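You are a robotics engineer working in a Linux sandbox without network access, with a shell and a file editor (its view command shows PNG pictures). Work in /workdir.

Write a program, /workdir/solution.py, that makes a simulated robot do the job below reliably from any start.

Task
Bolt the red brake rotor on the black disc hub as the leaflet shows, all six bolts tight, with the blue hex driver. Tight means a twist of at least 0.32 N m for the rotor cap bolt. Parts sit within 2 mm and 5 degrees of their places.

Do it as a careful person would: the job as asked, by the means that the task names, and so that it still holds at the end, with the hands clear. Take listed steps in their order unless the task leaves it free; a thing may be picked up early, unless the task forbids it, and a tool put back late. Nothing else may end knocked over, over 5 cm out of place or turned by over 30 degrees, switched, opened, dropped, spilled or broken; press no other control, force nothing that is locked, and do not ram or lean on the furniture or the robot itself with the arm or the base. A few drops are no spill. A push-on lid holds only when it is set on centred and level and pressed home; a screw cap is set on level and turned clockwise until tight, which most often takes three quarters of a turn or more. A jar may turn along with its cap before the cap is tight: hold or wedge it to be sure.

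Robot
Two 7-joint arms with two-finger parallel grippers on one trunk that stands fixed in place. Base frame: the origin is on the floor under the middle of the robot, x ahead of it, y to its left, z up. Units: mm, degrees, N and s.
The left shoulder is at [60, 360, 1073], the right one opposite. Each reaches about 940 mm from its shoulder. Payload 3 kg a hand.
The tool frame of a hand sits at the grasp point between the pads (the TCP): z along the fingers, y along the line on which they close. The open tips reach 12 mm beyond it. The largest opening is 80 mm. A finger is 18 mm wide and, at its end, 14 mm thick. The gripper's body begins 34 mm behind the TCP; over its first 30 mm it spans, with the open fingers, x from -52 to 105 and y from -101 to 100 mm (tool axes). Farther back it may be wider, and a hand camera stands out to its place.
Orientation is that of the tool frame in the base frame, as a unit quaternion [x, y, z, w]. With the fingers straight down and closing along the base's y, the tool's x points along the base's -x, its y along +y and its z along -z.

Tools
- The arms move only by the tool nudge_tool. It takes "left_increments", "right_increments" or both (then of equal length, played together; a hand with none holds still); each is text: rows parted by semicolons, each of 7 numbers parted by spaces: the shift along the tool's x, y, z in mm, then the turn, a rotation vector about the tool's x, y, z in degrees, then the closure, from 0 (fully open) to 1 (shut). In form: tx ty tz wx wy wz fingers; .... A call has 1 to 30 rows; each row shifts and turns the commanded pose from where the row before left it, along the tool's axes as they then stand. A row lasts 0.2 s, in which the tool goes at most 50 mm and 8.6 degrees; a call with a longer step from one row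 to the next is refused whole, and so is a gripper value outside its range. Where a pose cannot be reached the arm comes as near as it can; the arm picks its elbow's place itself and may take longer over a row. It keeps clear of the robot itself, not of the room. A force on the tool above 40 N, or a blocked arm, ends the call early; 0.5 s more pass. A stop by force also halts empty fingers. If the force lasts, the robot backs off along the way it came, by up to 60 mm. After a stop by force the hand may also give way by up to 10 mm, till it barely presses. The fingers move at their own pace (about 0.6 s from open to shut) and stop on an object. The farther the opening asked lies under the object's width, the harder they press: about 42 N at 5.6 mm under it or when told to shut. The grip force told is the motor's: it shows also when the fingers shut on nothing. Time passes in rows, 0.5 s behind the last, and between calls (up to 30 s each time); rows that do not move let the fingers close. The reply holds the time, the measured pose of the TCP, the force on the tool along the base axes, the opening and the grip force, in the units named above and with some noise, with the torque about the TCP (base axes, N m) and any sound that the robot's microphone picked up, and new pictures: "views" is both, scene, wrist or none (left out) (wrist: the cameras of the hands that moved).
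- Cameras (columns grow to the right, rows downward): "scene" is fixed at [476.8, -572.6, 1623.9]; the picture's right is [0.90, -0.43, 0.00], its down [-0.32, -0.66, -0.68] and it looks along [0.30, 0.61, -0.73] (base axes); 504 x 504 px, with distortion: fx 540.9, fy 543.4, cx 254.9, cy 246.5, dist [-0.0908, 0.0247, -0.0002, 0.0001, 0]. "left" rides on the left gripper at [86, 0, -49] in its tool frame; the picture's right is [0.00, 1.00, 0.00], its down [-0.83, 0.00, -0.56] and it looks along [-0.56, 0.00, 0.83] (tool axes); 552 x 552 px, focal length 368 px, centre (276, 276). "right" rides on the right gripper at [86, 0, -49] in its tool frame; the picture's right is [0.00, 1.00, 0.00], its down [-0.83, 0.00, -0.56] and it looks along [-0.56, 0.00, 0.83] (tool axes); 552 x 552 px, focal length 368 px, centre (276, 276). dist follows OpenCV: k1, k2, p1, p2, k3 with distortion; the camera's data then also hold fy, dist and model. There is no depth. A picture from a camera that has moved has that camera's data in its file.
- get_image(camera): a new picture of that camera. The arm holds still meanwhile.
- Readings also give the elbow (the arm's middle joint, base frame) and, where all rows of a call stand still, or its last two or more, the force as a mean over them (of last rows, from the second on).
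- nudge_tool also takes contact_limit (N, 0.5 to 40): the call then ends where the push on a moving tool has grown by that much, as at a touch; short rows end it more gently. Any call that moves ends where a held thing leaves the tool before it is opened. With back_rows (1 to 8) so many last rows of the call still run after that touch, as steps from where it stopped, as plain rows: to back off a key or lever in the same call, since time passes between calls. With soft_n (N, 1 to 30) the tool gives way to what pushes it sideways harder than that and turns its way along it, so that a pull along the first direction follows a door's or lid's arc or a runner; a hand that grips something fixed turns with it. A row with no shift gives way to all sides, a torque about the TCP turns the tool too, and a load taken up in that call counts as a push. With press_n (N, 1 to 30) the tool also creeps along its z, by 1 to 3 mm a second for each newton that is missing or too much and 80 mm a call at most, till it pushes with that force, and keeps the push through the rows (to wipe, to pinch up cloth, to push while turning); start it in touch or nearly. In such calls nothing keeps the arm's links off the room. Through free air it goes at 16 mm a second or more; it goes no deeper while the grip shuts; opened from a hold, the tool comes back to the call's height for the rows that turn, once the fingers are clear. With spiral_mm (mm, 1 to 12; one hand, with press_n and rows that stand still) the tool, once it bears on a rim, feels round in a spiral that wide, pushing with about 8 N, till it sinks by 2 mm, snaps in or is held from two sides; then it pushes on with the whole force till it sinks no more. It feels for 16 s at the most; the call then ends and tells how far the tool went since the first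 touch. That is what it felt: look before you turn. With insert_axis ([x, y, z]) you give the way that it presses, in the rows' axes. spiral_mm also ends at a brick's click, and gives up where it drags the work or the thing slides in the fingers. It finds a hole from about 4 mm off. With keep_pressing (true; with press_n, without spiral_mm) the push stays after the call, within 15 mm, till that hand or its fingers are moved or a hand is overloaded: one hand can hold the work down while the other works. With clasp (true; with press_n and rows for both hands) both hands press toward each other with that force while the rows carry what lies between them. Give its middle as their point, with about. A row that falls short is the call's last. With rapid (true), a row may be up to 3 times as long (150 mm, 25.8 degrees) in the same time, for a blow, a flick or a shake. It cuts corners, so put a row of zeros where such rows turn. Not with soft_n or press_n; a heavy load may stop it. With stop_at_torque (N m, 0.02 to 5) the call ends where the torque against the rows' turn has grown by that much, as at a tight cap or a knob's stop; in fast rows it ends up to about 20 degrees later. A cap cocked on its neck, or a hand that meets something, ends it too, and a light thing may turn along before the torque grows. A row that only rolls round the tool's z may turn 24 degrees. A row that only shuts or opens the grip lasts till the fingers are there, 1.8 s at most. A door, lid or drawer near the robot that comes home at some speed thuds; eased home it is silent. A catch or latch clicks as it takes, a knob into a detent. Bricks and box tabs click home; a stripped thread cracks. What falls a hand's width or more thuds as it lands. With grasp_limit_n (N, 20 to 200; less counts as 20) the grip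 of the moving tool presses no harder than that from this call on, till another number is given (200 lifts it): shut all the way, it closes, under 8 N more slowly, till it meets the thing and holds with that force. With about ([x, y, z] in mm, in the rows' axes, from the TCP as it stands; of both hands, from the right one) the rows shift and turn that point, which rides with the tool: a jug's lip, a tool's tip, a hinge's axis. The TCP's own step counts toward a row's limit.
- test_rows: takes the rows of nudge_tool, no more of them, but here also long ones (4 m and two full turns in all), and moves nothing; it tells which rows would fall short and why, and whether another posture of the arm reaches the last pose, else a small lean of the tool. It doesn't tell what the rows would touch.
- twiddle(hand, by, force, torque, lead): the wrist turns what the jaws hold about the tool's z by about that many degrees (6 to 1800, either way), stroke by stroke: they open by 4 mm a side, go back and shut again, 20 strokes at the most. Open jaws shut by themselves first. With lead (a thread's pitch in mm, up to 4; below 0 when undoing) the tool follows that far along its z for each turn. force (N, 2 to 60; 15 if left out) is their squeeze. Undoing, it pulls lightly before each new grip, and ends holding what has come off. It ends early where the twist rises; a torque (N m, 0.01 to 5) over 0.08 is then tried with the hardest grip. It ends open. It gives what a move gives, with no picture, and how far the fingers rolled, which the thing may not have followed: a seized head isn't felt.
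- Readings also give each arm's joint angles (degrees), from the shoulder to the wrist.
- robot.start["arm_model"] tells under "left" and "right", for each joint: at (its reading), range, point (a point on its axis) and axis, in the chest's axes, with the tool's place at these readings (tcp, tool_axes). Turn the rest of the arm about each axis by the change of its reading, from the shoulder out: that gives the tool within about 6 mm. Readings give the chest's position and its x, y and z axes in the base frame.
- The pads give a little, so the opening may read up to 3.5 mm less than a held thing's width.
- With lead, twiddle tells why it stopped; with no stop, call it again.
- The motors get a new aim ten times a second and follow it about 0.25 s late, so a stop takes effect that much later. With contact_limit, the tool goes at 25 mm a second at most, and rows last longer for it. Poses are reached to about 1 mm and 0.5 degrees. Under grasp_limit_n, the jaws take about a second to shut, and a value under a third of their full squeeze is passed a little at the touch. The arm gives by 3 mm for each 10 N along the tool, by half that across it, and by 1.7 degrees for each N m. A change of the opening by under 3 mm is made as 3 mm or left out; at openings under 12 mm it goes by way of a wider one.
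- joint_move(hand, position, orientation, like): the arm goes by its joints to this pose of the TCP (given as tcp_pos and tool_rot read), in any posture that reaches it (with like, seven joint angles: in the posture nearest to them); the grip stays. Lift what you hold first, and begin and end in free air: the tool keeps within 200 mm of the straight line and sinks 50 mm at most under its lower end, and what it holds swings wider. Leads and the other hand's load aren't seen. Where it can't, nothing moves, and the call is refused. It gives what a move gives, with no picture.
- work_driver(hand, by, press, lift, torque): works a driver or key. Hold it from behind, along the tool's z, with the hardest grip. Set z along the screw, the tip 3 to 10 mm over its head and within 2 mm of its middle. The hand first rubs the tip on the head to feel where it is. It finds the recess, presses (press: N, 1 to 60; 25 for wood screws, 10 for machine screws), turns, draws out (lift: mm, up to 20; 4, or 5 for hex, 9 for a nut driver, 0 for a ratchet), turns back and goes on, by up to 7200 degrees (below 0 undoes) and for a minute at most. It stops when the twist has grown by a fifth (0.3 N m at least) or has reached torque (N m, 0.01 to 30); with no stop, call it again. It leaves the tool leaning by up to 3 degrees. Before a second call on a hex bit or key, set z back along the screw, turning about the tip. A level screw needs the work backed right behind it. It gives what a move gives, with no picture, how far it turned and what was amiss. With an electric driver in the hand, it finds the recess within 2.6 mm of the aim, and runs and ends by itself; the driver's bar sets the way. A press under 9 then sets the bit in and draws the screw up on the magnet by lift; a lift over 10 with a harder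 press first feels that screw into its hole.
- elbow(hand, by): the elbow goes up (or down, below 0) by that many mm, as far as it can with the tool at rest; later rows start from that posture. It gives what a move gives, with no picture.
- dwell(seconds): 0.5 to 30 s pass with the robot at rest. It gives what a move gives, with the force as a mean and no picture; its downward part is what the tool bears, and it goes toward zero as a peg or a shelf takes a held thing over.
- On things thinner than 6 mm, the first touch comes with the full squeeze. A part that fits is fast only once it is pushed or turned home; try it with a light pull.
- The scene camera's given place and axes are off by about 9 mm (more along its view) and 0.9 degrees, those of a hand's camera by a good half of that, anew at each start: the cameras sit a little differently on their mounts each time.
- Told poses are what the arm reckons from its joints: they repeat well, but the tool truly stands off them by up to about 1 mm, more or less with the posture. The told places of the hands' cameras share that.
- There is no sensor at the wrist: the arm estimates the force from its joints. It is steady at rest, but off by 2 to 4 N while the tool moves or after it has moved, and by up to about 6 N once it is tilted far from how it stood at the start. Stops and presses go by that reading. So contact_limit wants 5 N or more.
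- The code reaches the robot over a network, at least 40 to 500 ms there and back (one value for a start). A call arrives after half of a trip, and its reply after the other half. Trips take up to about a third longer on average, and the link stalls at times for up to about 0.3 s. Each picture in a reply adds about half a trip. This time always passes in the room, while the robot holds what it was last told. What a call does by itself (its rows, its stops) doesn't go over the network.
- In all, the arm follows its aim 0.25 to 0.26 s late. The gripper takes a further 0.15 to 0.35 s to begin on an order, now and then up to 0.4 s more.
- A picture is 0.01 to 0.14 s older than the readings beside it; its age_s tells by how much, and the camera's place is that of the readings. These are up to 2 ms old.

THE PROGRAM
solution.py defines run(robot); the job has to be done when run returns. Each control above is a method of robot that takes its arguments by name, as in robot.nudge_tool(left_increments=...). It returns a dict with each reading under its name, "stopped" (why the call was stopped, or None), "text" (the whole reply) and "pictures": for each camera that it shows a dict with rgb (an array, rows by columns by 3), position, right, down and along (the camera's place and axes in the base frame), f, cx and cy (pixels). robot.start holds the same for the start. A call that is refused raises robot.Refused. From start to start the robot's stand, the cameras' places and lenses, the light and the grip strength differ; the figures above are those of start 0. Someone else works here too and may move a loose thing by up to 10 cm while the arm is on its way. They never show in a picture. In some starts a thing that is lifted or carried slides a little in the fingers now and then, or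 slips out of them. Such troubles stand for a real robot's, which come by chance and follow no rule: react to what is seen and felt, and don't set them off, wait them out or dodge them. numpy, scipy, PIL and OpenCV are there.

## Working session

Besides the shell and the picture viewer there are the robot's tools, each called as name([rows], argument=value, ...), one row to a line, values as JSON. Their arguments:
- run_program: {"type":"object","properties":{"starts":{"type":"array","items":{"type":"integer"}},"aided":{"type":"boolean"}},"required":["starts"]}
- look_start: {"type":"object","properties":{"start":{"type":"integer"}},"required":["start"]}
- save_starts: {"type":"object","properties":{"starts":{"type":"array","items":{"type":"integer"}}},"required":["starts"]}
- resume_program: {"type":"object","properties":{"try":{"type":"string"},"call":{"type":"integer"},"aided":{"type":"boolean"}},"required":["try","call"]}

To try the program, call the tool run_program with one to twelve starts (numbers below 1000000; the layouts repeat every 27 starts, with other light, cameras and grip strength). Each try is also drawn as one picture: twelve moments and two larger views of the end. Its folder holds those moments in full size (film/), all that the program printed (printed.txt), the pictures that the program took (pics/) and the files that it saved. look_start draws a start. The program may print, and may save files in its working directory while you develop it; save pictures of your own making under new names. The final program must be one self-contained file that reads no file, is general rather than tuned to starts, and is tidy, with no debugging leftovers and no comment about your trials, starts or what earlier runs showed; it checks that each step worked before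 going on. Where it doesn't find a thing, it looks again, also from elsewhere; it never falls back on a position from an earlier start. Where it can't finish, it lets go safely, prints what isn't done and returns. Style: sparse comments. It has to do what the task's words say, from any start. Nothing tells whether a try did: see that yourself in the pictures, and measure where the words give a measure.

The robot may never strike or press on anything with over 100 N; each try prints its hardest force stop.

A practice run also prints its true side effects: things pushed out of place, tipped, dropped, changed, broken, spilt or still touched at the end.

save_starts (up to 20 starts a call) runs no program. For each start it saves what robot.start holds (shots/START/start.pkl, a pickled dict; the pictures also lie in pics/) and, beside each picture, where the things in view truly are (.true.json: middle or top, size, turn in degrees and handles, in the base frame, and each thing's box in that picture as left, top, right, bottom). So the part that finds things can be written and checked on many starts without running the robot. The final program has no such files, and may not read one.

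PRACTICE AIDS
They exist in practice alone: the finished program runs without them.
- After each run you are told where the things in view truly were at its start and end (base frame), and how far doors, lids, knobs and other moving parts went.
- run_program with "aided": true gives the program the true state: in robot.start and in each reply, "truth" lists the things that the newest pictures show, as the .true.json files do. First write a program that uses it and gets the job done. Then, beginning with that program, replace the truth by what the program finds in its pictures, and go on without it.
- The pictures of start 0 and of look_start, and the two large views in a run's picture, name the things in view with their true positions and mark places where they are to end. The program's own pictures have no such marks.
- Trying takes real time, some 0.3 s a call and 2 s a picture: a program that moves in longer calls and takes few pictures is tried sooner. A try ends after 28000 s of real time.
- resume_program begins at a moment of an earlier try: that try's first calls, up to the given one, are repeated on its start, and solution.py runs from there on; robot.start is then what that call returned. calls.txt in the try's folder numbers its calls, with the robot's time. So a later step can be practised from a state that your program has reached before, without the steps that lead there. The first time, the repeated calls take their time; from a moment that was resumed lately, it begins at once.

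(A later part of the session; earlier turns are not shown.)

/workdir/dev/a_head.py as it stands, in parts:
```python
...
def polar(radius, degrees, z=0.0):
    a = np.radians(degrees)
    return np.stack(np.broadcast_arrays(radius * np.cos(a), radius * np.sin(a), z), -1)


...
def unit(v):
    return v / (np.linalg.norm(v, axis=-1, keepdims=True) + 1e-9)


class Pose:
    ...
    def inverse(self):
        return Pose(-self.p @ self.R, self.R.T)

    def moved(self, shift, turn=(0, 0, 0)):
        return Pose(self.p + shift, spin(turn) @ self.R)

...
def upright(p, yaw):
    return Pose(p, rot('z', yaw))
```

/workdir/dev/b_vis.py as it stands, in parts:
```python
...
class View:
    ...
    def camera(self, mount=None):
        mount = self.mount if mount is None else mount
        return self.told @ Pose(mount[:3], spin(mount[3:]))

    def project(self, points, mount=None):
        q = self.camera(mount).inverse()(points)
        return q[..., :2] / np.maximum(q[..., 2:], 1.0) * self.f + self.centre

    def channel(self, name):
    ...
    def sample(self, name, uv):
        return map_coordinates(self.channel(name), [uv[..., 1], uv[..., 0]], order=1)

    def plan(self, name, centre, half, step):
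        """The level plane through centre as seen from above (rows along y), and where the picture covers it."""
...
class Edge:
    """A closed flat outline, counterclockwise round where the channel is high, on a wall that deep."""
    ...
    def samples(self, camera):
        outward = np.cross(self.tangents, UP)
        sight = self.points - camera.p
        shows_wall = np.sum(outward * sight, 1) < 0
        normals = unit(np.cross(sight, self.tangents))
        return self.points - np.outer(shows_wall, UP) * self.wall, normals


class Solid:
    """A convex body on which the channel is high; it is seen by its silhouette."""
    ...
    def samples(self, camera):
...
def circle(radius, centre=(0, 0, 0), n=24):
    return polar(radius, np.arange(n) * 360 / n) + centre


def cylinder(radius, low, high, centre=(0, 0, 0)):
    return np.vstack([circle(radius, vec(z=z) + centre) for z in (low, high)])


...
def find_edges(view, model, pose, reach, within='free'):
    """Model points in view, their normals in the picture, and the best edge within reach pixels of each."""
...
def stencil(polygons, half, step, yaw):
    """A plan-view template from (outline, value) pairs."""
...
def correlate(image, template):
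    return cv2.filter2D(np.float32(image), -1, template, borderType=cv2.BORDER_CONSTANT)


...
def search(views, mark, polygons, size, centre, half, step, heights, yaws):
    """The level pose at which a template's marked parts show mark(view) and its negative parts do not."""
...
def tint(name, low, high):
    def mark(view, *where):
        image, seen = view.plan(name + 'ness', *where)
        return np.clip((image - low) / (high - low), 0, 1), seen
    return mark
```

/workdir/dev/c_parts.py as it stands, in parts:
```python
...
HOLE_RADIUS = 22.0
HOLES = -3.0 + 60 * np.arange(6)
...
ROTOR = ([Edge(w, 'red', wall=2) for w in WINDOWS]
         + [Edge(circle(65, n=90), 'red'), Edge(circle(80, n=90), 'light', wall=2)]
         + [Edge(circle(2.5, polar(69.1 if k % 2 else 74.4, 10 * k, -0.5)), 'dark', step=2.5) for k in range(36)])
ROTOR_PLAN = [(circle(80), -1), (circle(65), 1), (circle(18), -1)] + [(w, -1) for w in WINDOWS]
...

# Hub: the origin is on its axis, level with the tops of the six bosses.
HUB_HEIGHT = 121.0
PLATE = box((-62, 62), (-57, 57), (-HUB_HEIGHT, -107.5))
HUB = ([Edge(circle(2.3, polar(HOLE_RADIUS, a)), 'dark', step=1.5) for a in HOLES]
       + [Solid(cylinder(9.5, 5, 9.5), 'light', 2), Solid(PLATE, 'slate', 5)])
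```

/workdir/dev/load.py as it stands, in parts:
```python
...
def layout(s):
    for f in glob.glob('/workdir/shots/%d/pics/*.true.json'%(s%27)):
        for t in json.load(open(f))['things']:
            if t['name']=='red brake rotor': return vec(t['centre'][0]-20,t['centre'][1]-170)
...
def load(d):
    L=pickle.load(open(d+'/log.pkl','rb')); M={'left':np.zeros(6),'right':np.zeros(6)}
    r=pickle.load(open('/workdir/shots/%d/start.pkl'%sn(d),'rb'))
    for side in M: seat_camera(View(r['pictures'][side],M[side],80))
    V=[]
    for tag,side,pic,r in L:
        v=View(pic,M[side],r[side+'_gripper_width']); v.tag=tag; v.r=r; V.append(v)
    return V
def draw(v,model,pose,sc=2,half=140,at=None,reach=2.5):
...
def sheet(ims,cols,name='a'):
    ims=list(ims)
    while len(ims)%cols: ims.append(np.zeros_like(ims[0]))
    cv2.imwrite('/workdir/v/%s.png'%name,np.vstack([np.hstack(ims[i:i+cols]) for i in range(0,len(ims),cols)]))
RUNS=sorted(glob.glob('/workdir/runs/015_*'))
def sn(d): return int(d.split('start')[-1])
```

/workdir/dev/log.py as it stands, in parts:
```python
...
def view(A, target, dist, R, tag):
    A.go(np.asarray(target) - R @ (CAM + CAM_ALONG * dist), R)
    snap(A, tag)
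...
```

View /workdir/v/a.png

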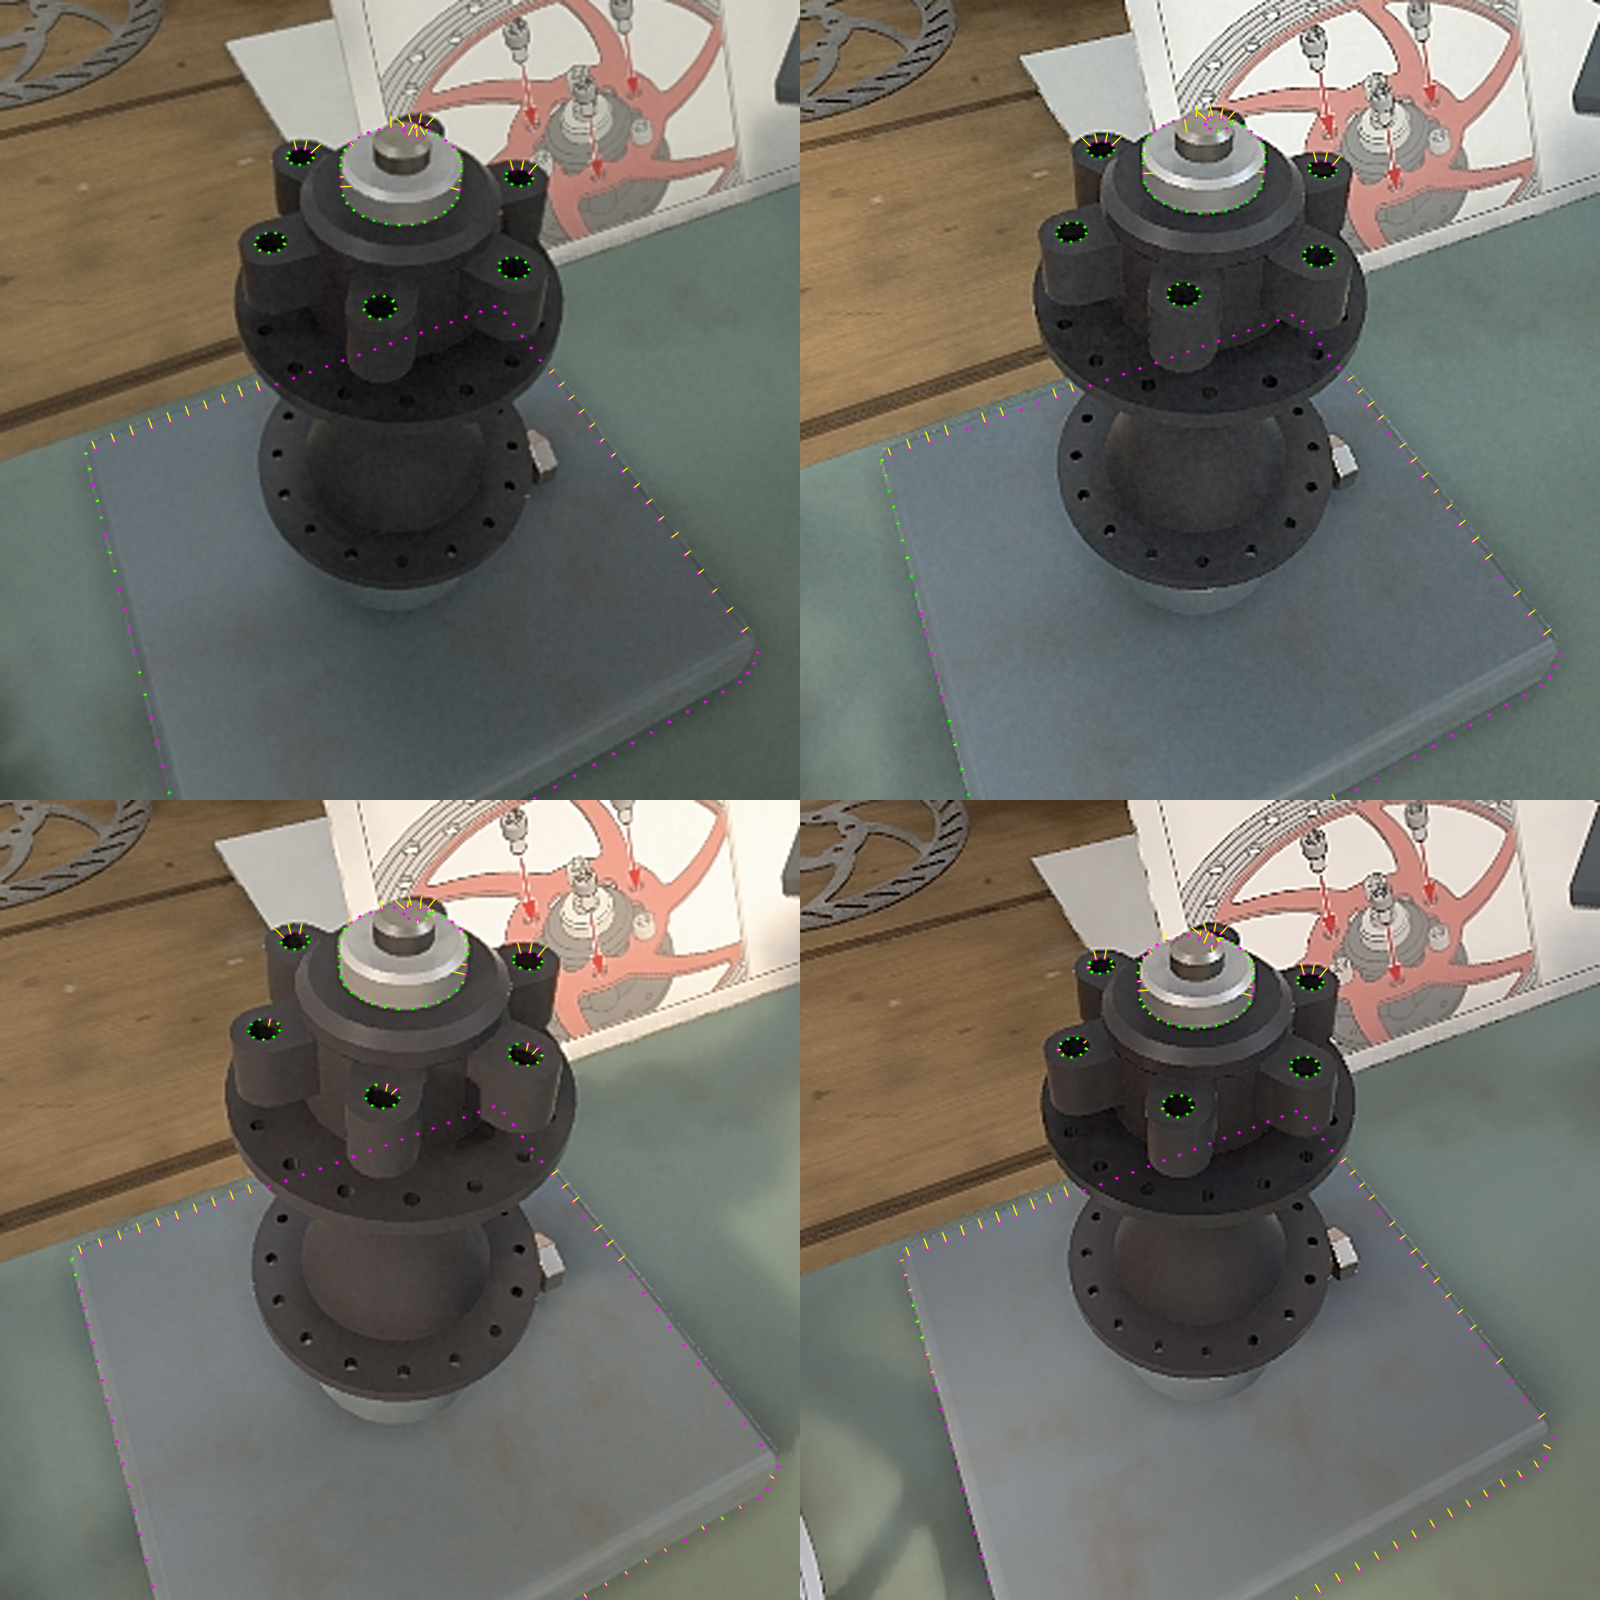

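```bash
cd /workdir; cat >> dev/load.py <<'EOF'
def tune(build,x0,data,steps,reach=3,iters=3,show=True):
    """data: list of (view,pose); tunes the model's dimensions by silhouette distance"""
    x=np.array(x0,float)
    for it in range(iters):
        A=[];b=[]
        for v,p in data:
            cam=p.inverse()@v.camera()
            for k,piece in enumerate(build(x)):
                e=find_edges(v,[piece],p,reach); e=e[e[:,7]>.4]
                if not len(e): continue
                uv=v.project(p(e[:,:3])); miss=np.sum((uv-e[:,5:7])*e[:,3:5],1)
                def sup(xx):
                    pc=build(xx)[k]; P,N=pc.samples(cam); u=v.project(p(P)); n=unit((N@cam.R)[:,:2])
                    j=np.argmin(np.linalg.norm(u[None]-uv[:,None],axis=2)+30*(1-e[:,3:5]@n.T),1)
                    return np.sum((u[j]-uv)*n[j],1)
                Jc=np.stack([(sup(x+np.eye(len(x))[i]*steps[i])-sup(x-np.eye(len(x))[i]*steps[i]))/2/steps[i] for i in range(len(x))],1)
                A.append(Jc); b.append(miss)
        A=np.vstack(A); b=np.concatenate(b)
        d=least_squares(lambda d:np.r_[A@d+b,d*.3],np.zeros(len(x)),loss='cauchy',f_scale=.6).x
        x+=d
        if show: print(x,'%.2f'%np.median(abs(A@d+b)),len(b))
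    return x
EOF
cat > dev/t9.py <<'EOF'
exec(open('/workdir/dev/load.py').read())
cal=pickle.load(open('/workdir/dev/calL.pkl','rb')); data=[]; rd=[]
for d in RUNS:
    V=load(d); J=layout(sn(d)); V[2].mount[:]=cal[sn(d)]
    p,q=fit(ROTOR,V[2:6],upright(J+[20,170,838],-10)); rd+=[(v,p) for v in V[2:5]]
    h,q=fit(HUB[:6],V[6:8],upright(p([0,0,0])+[25,-170,91],-90),reaches=(4,3,2,2))
    data+=[(V[6],h),(V[7],h)]
B=lambda x:[Solid(cylinder(x[0],x[1],x[2]),'light',2),Solid(cylinder(x[3],x[4],x[5]),'dark',4),Solid(cylinder(x[6],x[7],x[8]),'dark',4)]+[Edge(circle(x[9],polar(x[10],a)),'dark',step=1.5) for a in HOLES]
for z in range(-90,-70,2):
    print(z,np.mean([fit([Solid(cylinder(29,z-3,z),'dark',4)],[v],p,(),reaches=(2,))[1] if 0 else np.mean(find_edges(v,[Solid(cylinder(29,z-3,z),'dark',4)],p,1)[:,7]) for v,p in data]))
x=tune(B,[9.5,5,9.5,29,-21,-18,29,-83,-80,2.3,22],data,[.3]*11,4)
x=tune(B,x,data,[.3]*11,2)
sheet([draw(v,B(x),p,2.5,120,at=p([0,0,-30])) for v,p in data[:6]],3)
B2=lambda x:[Edge(circle(x[0],n=90),'red'),Edge(circle(x[1],n=90),'light',wall=x[2])]+[Edge(circle(x[3],polar(x[4] if k%2 else x[5],10*k+x[6],x[7])),'dark',step=2.5) for k in range(0,36,5)]+[Edge(circle(x[8],polar(22,a+x[9]))[::-1],'red',step=2) for a in HOLES]
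tune(B2,[65,80,2,2.5,69.1,74.4,0,-.5,2.6,0],rd,[.2]*10,2,2)
EOF
time python3 dev/t9.py
```

```text
-90 0.08413966786916872
-88 0.08562343130603389
-86 0.10899064847143698
-84 0.12742404126722365
-82 0.1395656639384044
-80 0.14738302067401474
-78 0.14757744126898692
-76 0.15941512521710544
-74 0.18869813144447883
-72 0.24628398525082765
[  9.4    4.8    9.82  29.14 -18.37 -18.23  28.56 -72.79 -76.61   2.3   22.01] 0.40 2158
[  9.4    4.79   9.82  29.09 -18.36 -18.09  28.92 -68.63 -71.65   2.3   22.01] 0.38 2426
[  9.4    4.79   9.82  29.1  -18.3  -18.16  29.03 -68.34 -71.41   2.3   22.01] 0.37 2448
[  9.45   4.84   9.76  29.1  -18.17 -18.3   29.01 -68.21 -71.43   2.29  21.99] 0.29 2279
[  9.45   4.84   9.75  29.11 -18.41 -18.09  29.01 -68.2  -71.43   2.29  21.99] 0.28 2292
[  9.45   4.84   9.75  29.11 -18.21 -18.29  29.01 -68.19 -71.43   2.29  21.99] 0.29 2291
[65.21 79.71  0.79  2.39 68.98 74.51 -0.01 -0.33  2.29 -0.04] 0.26 7620
[65.2  79.71  0.8   2.39 68.98 74.52 -0.01 -0.32  2.32 -0.06] 0.27 7485
real	1m56.588s
user	1m22.234s
sys	0m1.459s
```

View /workdir/v/a.png

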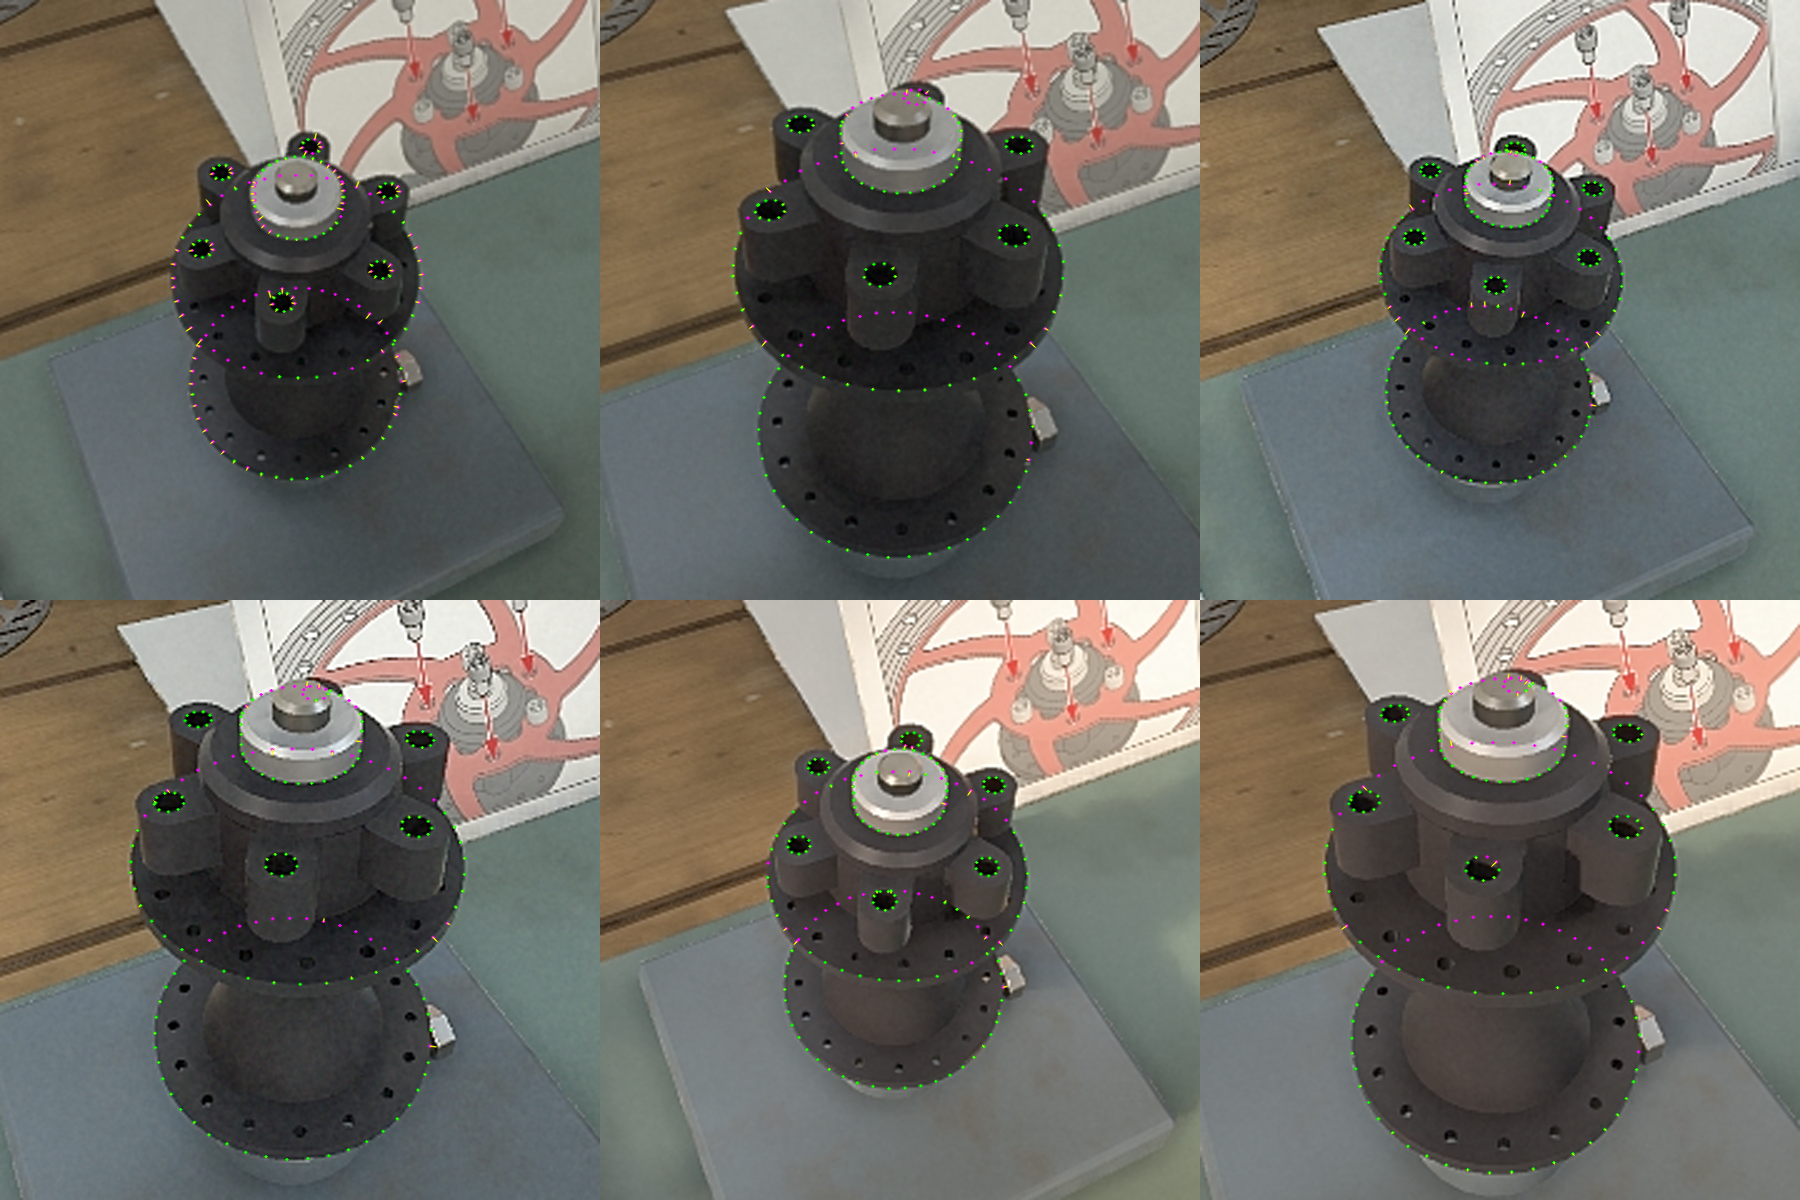

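```bash
cd /workdir; python3 - <<'EOF'
s=open('dev/c_parts.py').read()
s=s[:s.index('# Hub: the origin')]
s=s.replace("[Edge(circle(65, n=90), 'red'), Edge(circle(80, n=90), 'light', wall=2)]","[Edge(circle(65.2, n=90), 'red'), Edge(circle(79.7, n=90), 'light', wall=0.8)]")
s=s.replace("Edge(circle(2.5, polar(69.1 if k % 2 else 74.4, 10 * k, -0.5))","Edge(circle(2.4, polar(69 if k % 2 else 74.5, 10 * k, -0.3))")
s+='''# Hub: the origin is on its axis, level with the tops of the six bosses.
HUB_HEIGHT = 121.0
HUB_BODY = [Solid(cylinder(9.45, 4.8, 9.8), 'light', 2), Solid(circle(29.1, vec(z=-18.3), 48), 'dark'),
            Solid(cylinder(29, -71.4, -68.2), 'dark')]
HUB_HOLES = [Edge(circle(2.3, polar(HOLE_RADIUS, a)), 'dark', step=1.5) for a in HOLES]


def find_hub(views, centre, half, z):
    step, score = 2.0, 0
    for height, outer, inner, weight in ((-19, 27, 0, 1), (-70, 27, 0, 1), (9, 7, 0, -.7), (0, 21, 14, .7),
                                         (-19, 42, 34, -1), (-70, 42, 34, -1)):
        plans = [view.plan('black', vec(centre[0], centre[1], z + height), half + 44, step) for view in views]
        image = sum(p * seen for p, seen in plans) / np.maximum(sum(seen for _, seen in plans), 1)
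        ring = stencil([(circle(outer), 1), (circle(inner), 0)], outer + 2, step, 0)
        score = score + weight * correlate(image, ring / ring.sum())
    score, p = peak(score, vec(centre[0], centre[1], z), step)
    return Pose(p) if score > 1.0 else None


def fit_hub(views, guess):
    body = fit(HUB_BODY, views, guess, (0, 1, 2), (9, 6, 4, 2.5))[0]

    def hole_contrast(yaw):
        holes = body.p + polar(HOLE_RADIUS, HOLES + yaw)[:, None]
        return sum(np.median(v.sample('log', v.project(holes + circle(3.5, n=12))), 1).sum()
                   - v.sample('log', v.project(holes + circle(1, n=6))).mean(1).sum() for v in views)

    yaw = max(np.arange(-30, 30), key=hole_contrast)
    pose = fit(HUB_BODY + HUB_HOLES, views, upright(body.p, yaw), reaches=(3, 2, 2))[0]
    return pose, fit(HUB_HOLES, views, pose, (5,), (2,))[1]


# Rack: the origin is the middle of its top face; it runs along its y. Bolt: the origin is under the head.
RACK_HEIGHT = 18.0
SLOTS = [vec(y=y) for y in range(70, -71, -28)]
RACK = [Solid(box((-7, 7), (-79, 79), (-RACK_HEIGHT, 0)), 'wood', 3)]
RACK_PLAN = [(box((-32, 32), (-100, 100), (0,))[[0, 1, 3, 2]], -1), (box((-8, 8), (-80, 80), (0,))[[0, 1, 3, 2]], 1)]


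def bolt_head(at):
    return Solid(cylinder(4.25, 0, 4.8, at), 'steel', 2)


def find_rack(views, centre, half, heights):
    def wood(view, *where):
        image, seen = view.plan('woodness', *where)
        return np.clip((image - 0.1) / 0.2, 0, 1), seen

    middles = np.asarray(heights) - RACK_HEIGHT / 2
    guess, score = search(views, wood, RACK_PLAN, 106, centre, half, 2.0, middles, range(-45, 46, 3))
    return guess.moved(UP * RACK_HEIGHT / 2) if score > 0.45 else None


# Driver: the origin is the middle of the handle, which runs along its x.
DRIVER_LENGTH = 115.5


def handle(x=39, y=8.5, z=8.5, r=4):
    ball = np.vstack([circle(r * np.cos(a), vec(z=r * np.sin(a)), 16) for a in np.radians(np.arange(-90, 91, 22.5))])
    return box((r - x, x - r), (r - y, y - r), (r - z, z - r))[:, None] + ball


HANDLE = [Solid(handle(), 'blue', 3)]
HANDLE_PLAN = [(box((-52, 52), (-26, 26), (0,))[[0, 1, 3, 2]], -1), (box((-40, 40), (-9, 9), (0,))[[0, 1, 3, 2]], 1)]


def find_driver(views, centre, half, heights):
    guess, score = search(views, tint('blue', .25, .55), HANDLE_PLAN, 60, centre, half, 2.0, heights, range(0, 180, 6))
    return guess if score > 0.45 else None
'''
open('dev/c_parts.py','w').write(s)
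EOF
cat > dev/t10.py <<'EOF'
exec(open('/workdir/dev/load.py').read())
cal=pickle.load(open('/workdir/dev/calL.pkl','rb')); ims=[]
_peak=peak; SC=[]
def peak(*a):
    r=_peak(*a); SC.append(r[0]); return r
def sc():
    m=max(SC); SC.clear(); return '%.2f'%m
def dd(p,t): return None if p is None else '%s %.1f'%(p.p-t,p.yaw)
for d in RUNS:
    V=load(d); J=layout(sn(d)); V[2].mount[:]=cal[sn(d)]
    th=J+[45,0,930]; tk=J+[-50,-170,827]; td=J+[60,-190,924.5]
    print(sn(d))
    for vs in ([V[1]],[V[0],V[1]],[V[6]],[V[14]]):
        g=find_hub(vs,vec(750,0),300,929); s=sc(); h,q=fit_hub(vs,g); print('   hub',s,dd(g,th),dd(h,th),'%.2f'%q)
    for vs in ([V[0]],[V[8]],[V[10]]):
        t=time.time(); g=find_rack(vs,vec(700,-150),250,[826]); s=sc()
        if g is None: print('   rack',s); continue
        h,q=fit(RACK,vs,g); print('   rack',s,dd(g,tk),dd(h,tk),'%.2f %.1fs'%(q,time.time()-t))
    for vs in ([V[0]],[V[12]],[V[13]],[V[12],V[13]]):
        t=time.time(); g=find_driver(vs,vec(750,-150),250,[924]); s=sc()
        if g is None: print('   drv',s); continue
        h,q=fit(HANDLE,vs,g); print('   drv',s,dd(g,td),dd(h,td),'%.2f %.1fs'%(q,time.time()-t))
    ims+=[np.hstack([cv2.resize(np.clip(V[i].channel(c)*k+o,0,255).astype(np.uint8),None,fx=.45,fy=.45) for i,c,k,o in((0,'woodness',200,100),(0,'blueness',150,100),(1,'black',255,0),(1,'redness',150,50))])]
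sheet(ims,2)
EOF
time python3 dev/t10.py
```

```text
0
   hub 1.67 [-1.  4. -1.] 0.0 [-1.87  1.2  -1.14] 28.6 0.67
   hub 1.68 [-1.  4. -1.] 0.0 [-2.36  1.36 -0.84] 28.4 0.67
   hub 1.50 [-3.  2. -1.] 0.0 [-0.28  1.44 -0.96] -30.2 0.94
   hub 1.65 [283. 248.  -1.] 0.0 [253.7  228.6   10.58] 12.1 0.22
   rack 0.87 [-6. -2. -1.] 0.0 [-8.26 -4.    7.6 ] 0.7 0.96 0.2s
   rack 0.84 [-2. -4. -1.] 0.0 [-2.63 -0.72  6.4 ] 0.6 1.00 0.3s
   rack 0.77 [ 0. -2. -1.] 0.0 [-0.85 -3.8   4.94] 0.6 1.00 0.2s
   drv 0.47 [  2.  -10.   -0.5] 54.0 [-14.06  -0.2    5.  ] 90.5 1.00 0.3s
   drv 0.77 [ 2.   0.  -0.5] 90.0 [ 1.19 -0.47 -3.38] 90.6 0.89 0.3s
   drv 0.90 [ 0.   2.  -0.5] 90.0 [-0.18  3.07 -4.79] 90.6 0.90 0.3s
   drv 0.83 [ 0.   0.  -0.5] 90.0 [-0.26 -0.33 -2.02] 90.4 0.78 0.3s
10
   hub 1.10 [153. 350.  -1.] 0.0 [105.44 328.46  24.16] 23.3 0.00
   hub 1.10 [153. 350.  -1.] 0.0 [105.44 328.46  24.16] 23.3 0.00
   hub 1.66 [-5.  4. -1.] 0.0 [-0.04  0.38 -0.54] -30.0 0.96
   hub 1.51 [-5. -2. -1.] 0.0 [-0.11 -0.13 -0.97] -30.3 0.93
   rack 0.83 [-4. -2. -1.] 0.0 [-10.42  -2.5   10.7 ] -0.5 0.94 0.2s
   rack 0.85 [-4. -2. -1.] 0.0 [-3.95  0.1   5.14] -0.4 1.00 0.2s
   rack 0.74 [-2. -2. -1.] 0.0 [-1.92 -3.2   3.58] -0.4 0.96 0.2s
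   drv 0.63 [12.   0.  -0.5] 90.0 [ 2.06 -0.84 -2.59] 89.8 0.97 0.3s
   drv 0.77 [ 2.   0.  -0.5] 90.0 [-0.11  0.2  -2.84] 89.2 0.97 0.4s
   drv 0.88 [-2.   2.  -0.5] 90.0 [-1.13  1.41 -3.8 ] 89.6 0.84 0.5s
   drv 0.82 [-2.   0.  -0.5] 90.0 [-1.26  0.04 -2.  ] 89.4 0.87 0.4s
13
   hub 1.89 [-5.  0. -1.] 0.0 [-0.98 -0.87 -0.23] -30.2 1.00
   hub 1.74 [-3.  0. -1.] 0.0 [-1.55 -0.49  0.26] -30.3 1.00
   hub 1.65 [-5.  0. -1.] 0.0 [-0.3  -1.28 -0.62] -30.0 0.96
   hub 1.52 [-1. -2. -1.] 0.0 [2.84 0.01 0.1 ] -30.1 1.00
   rack 0.84 [ 0. -4. -1.] 0.0 [-1.96 -5.   10.84] 0.0 1.00 0.3s
   rack 0.84 [-2. -2. -1.] 0.0 [ 1.35 -3.1   1.68] -0.0 0.92 0.3s
   rack 0.85 [ 2.  0. -1.] 0.0 [1.85 0.36 3.46] -0.2 0.97 0.3s
   drv 0.68 [ 6.   0.  -0.5] 78.0 [-0.91 -0.74  3.05] 90.5 0.92 0.4s
   drv 0.80 [ 4.   0.  -0.5] 90.0 [ 2.52 -0.21 -1.87] 89.8 0.97 0.4s
   drv 0.89 [ 2.   4.  -0.5] 90.0 [ 1.43  4.55 -4.58] 89.9 0.88 0.3s
   drv 0.83 [ 2.   0.  -0.5] 90.0 [ 1.36 -0.15 -0.73] 90.1 0.72 0.3s
2
   hub 1.28 [335. -98.  -1.] 0.0 [ 353.14 -109.68   -9.17] -34.5 0.00Traceback (most recent call last):
  File "/workdir/dev/t10.py", line 14, in <module>
    g=find_hub(vs,vec(750,0),300,929); s=sc(); h,q=fit_hub(vs,g); print('   hub',s,dd(g,th),dd(h,th),'%.2f'%q)
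                                                   ~~~~~~~^^^^^^
  File "<string>", line 47, in fit_hub
  File "<string>", line 184, in fit
  File "<string>", line 129, in find_edges
AttributeError: 'NoneType' object has no attribute 'inverse'

real	0m14.317s
user	0m9.779s
sys	0m1.019s
```

View /workdir/v/a.png

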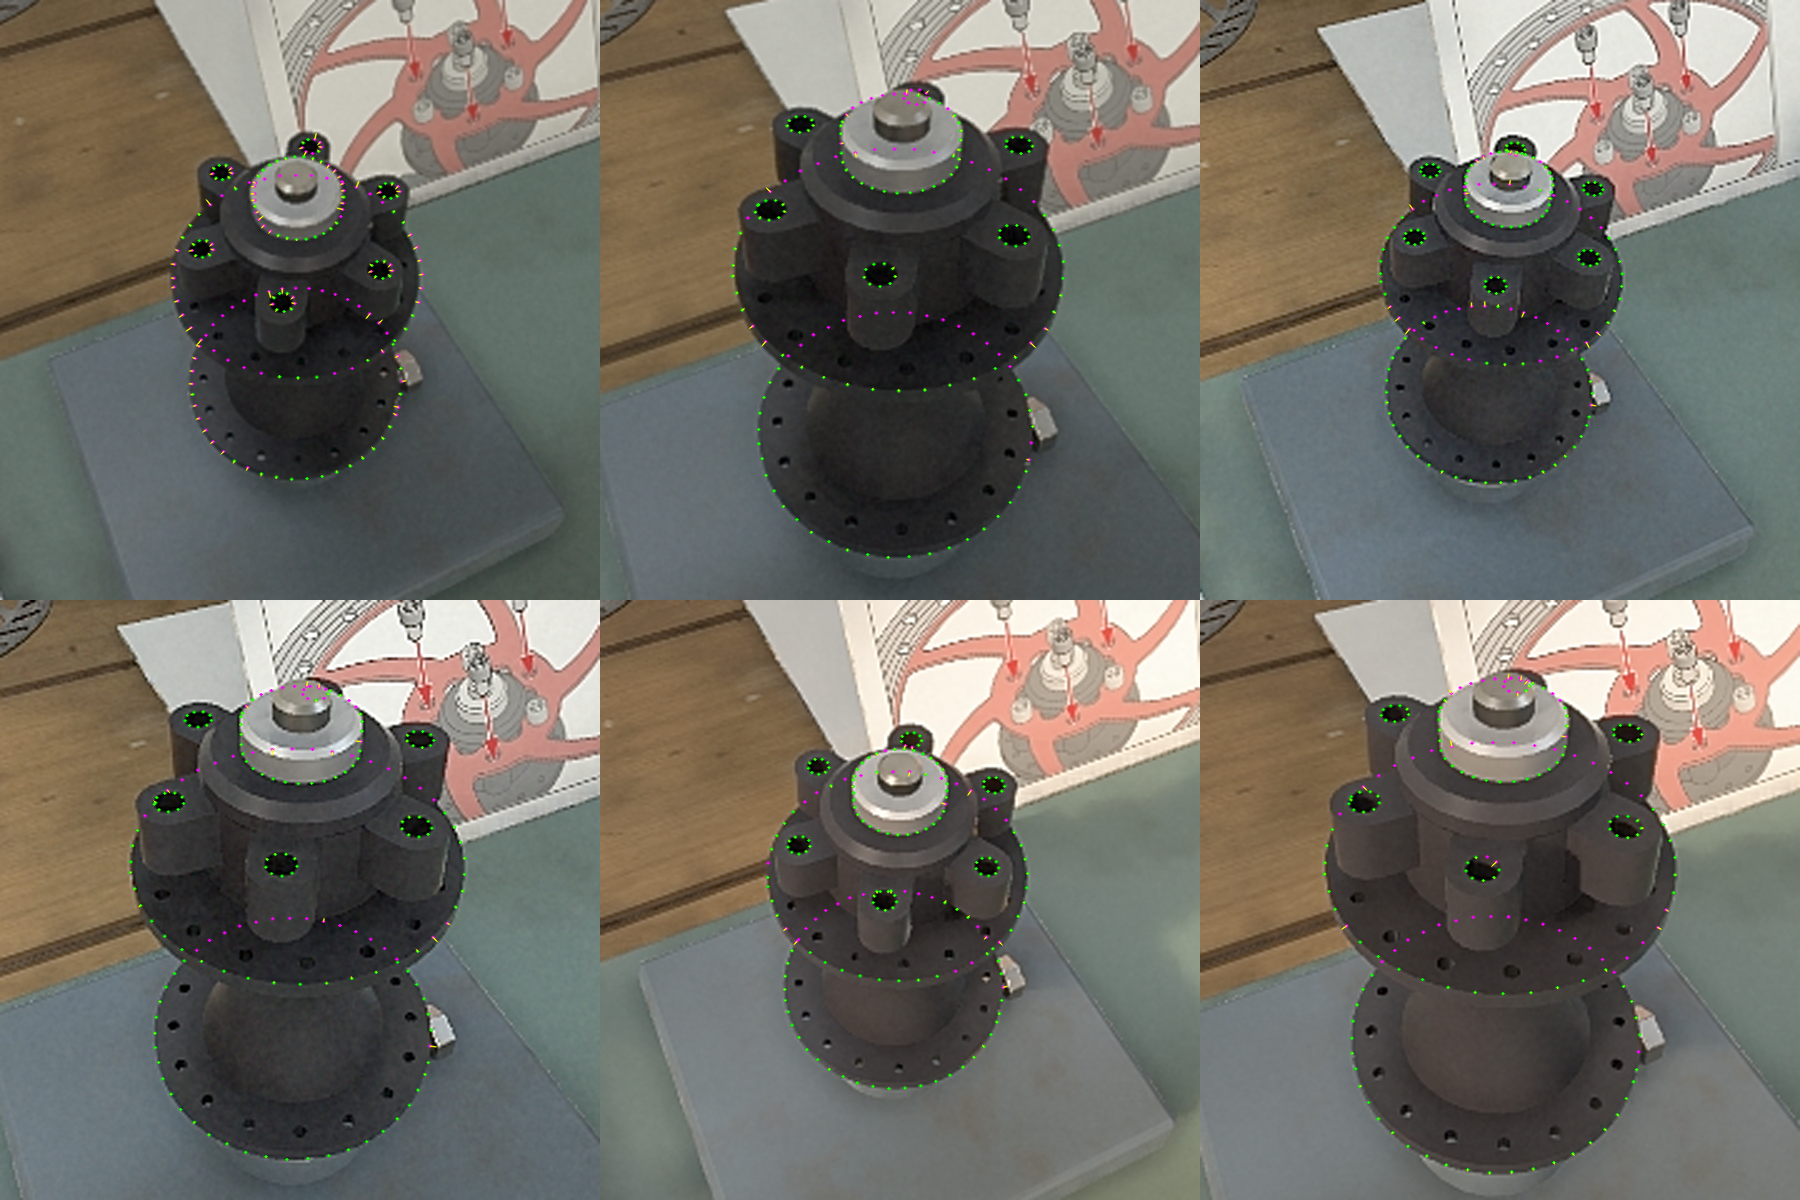

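```bash
cd /workdir; cat > dev/t11.py <<'EOF'
exec(open('/workdir/dev/load.py').read())
data=[];dd=[];db=[];calR={}
B=lambda x:[Solid(box((-x[0],x[0]),(-x[1],x[1]),(x[2],x[3])),'wood',3)]+[Solid(cylinder(x[4],x[5],x[6],s),'steel',2) for s in SLOTS]
x=[7,81,-18,0,4.25,0,4.8]
for d in RUNS:
    V=load(d); J=layout(sn(d)); tk=J+[-50,-170,827]; td=J+[60,-190,924.5]
    p,q=fit(B(x),V[8:12]+[V[0],V[13]],upright(tk,0),reaches=(8,5,3,2),calibrate=True); calR[sn(d)]=V[8].mount.copy()
    print(sn(d),p.p-tk,'%.2f %.2f'%(p.yaw,q),V[8].mount,fit(B(x),[V[15]],p,FLAT)[0].p-tk)
    data+=[(V[i],p) for i in (8,9,10,11,15)]
    dd+=[(V[i],upright(td+p.p-tk,90)) for i in (9,12,13)]
pickle.dump(calR,open('/workdir/dev/calR.pkl','wb'))
x=tune(B,x,data[::2],[.3]*7,3,2)
H=lambda x:[Solid(handle(*x[:4])+vec(z=x[4]),'blue',3),Solid(box((-x[5],x[5]),(-x[5],x[5]),(x[6],x[7])),'wood',3),Solid(cylinder(x[8],x[9],-10),'blue',2),Solid(cylinder(x[10],-75,-28),'dark',3)]
y=tune(H,[39,8.5,8.5,4,0,15,-115.5,-75.5,5.5,-24,2.2],dd[::2],[.3]*11,4,3)
sheet([draw(v,B(x),p,2,150) for v,p in data[:3]]+[draw(v,H(y),p,2,150,at=p([0,0,-40])) for v,p in dd[:3]],3)
EOF
time python3 dev/t11.py
```

```text
0 [-0.41 -0.91 -0.55] -0.04 0.77 [-0.38  0.58 -1.13 -0.1  -0.21  0.65] [ 0.01 -1.55 -0.55]
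10 [-1.39 -0.14 -0.43] -0.12 0.75 [ 2.3  -5.79  4.5   0.11 -0.04 -0.2 ] [-0.86 -1.1  -0.43]
13 [ 1.32 -0.35 -0.03] 0.07 0.74 [-1.34  3.41  1.3   0.44  0.34  0.04] [ 1.06 -1.32 -0.03]
2 [ 1.07 -0.77 -0.78] 0.01 0.75 [ 0.48 -3.93 -9.49  0.27  0.12  0.29] [ 0.72 -2.27 -0.78]
3 [-1.56 -1.01 -0.58] 0.01 0.78 [-5.52  1.31  5.28  0.   -0.04  0.33] [-1.08 -2.01 -0.58]
4 [ 0.13  0.3  -1.17] 0.01 0.76 [-2.27 -1.24  9.1  -0.15  0.57 -0.27] [ 0.55 -0.48 -1.17]
5 [-0.3   0.54 -0.93] -0.02 0.74 [ 1.69  0.55  8.96 -0.01  0.03 -0.2 ] [-0.18 -0.23 -0.93]
7 [-0.2  -0.96 -1.5 ] 0.06 0.78 [  3.55  -2.63 -11.69   0.27   0.01   0.08] [-0.45 -2.15 -1.5 ]
[  7.09  81.66 -17.89   0.11   3.75   0.09   4.85] 0.34 4143
[  7.1   81.65 -17.89   0.09   3.73   0.21   4.85] 0.36 4204
[  38.54    8.22    9.13    4.25   -1.63   15.9  -115.25  -75.81    5.71  -26.64    1.95] 0.32 1946
[  38.67    8.23    9.36    4.5    -1.76   15.9  -115.2   -75.82    5.68  -27.24    1.94] 0.33 2052
[  38.64    8.23    9.35    4.46   -1.75   15.9  -115.19  -75.82    5.67  -27.32    1.94] 0.34 2055
real	0m25.361s
user	0m21.174s
sys	0m1.535s
```

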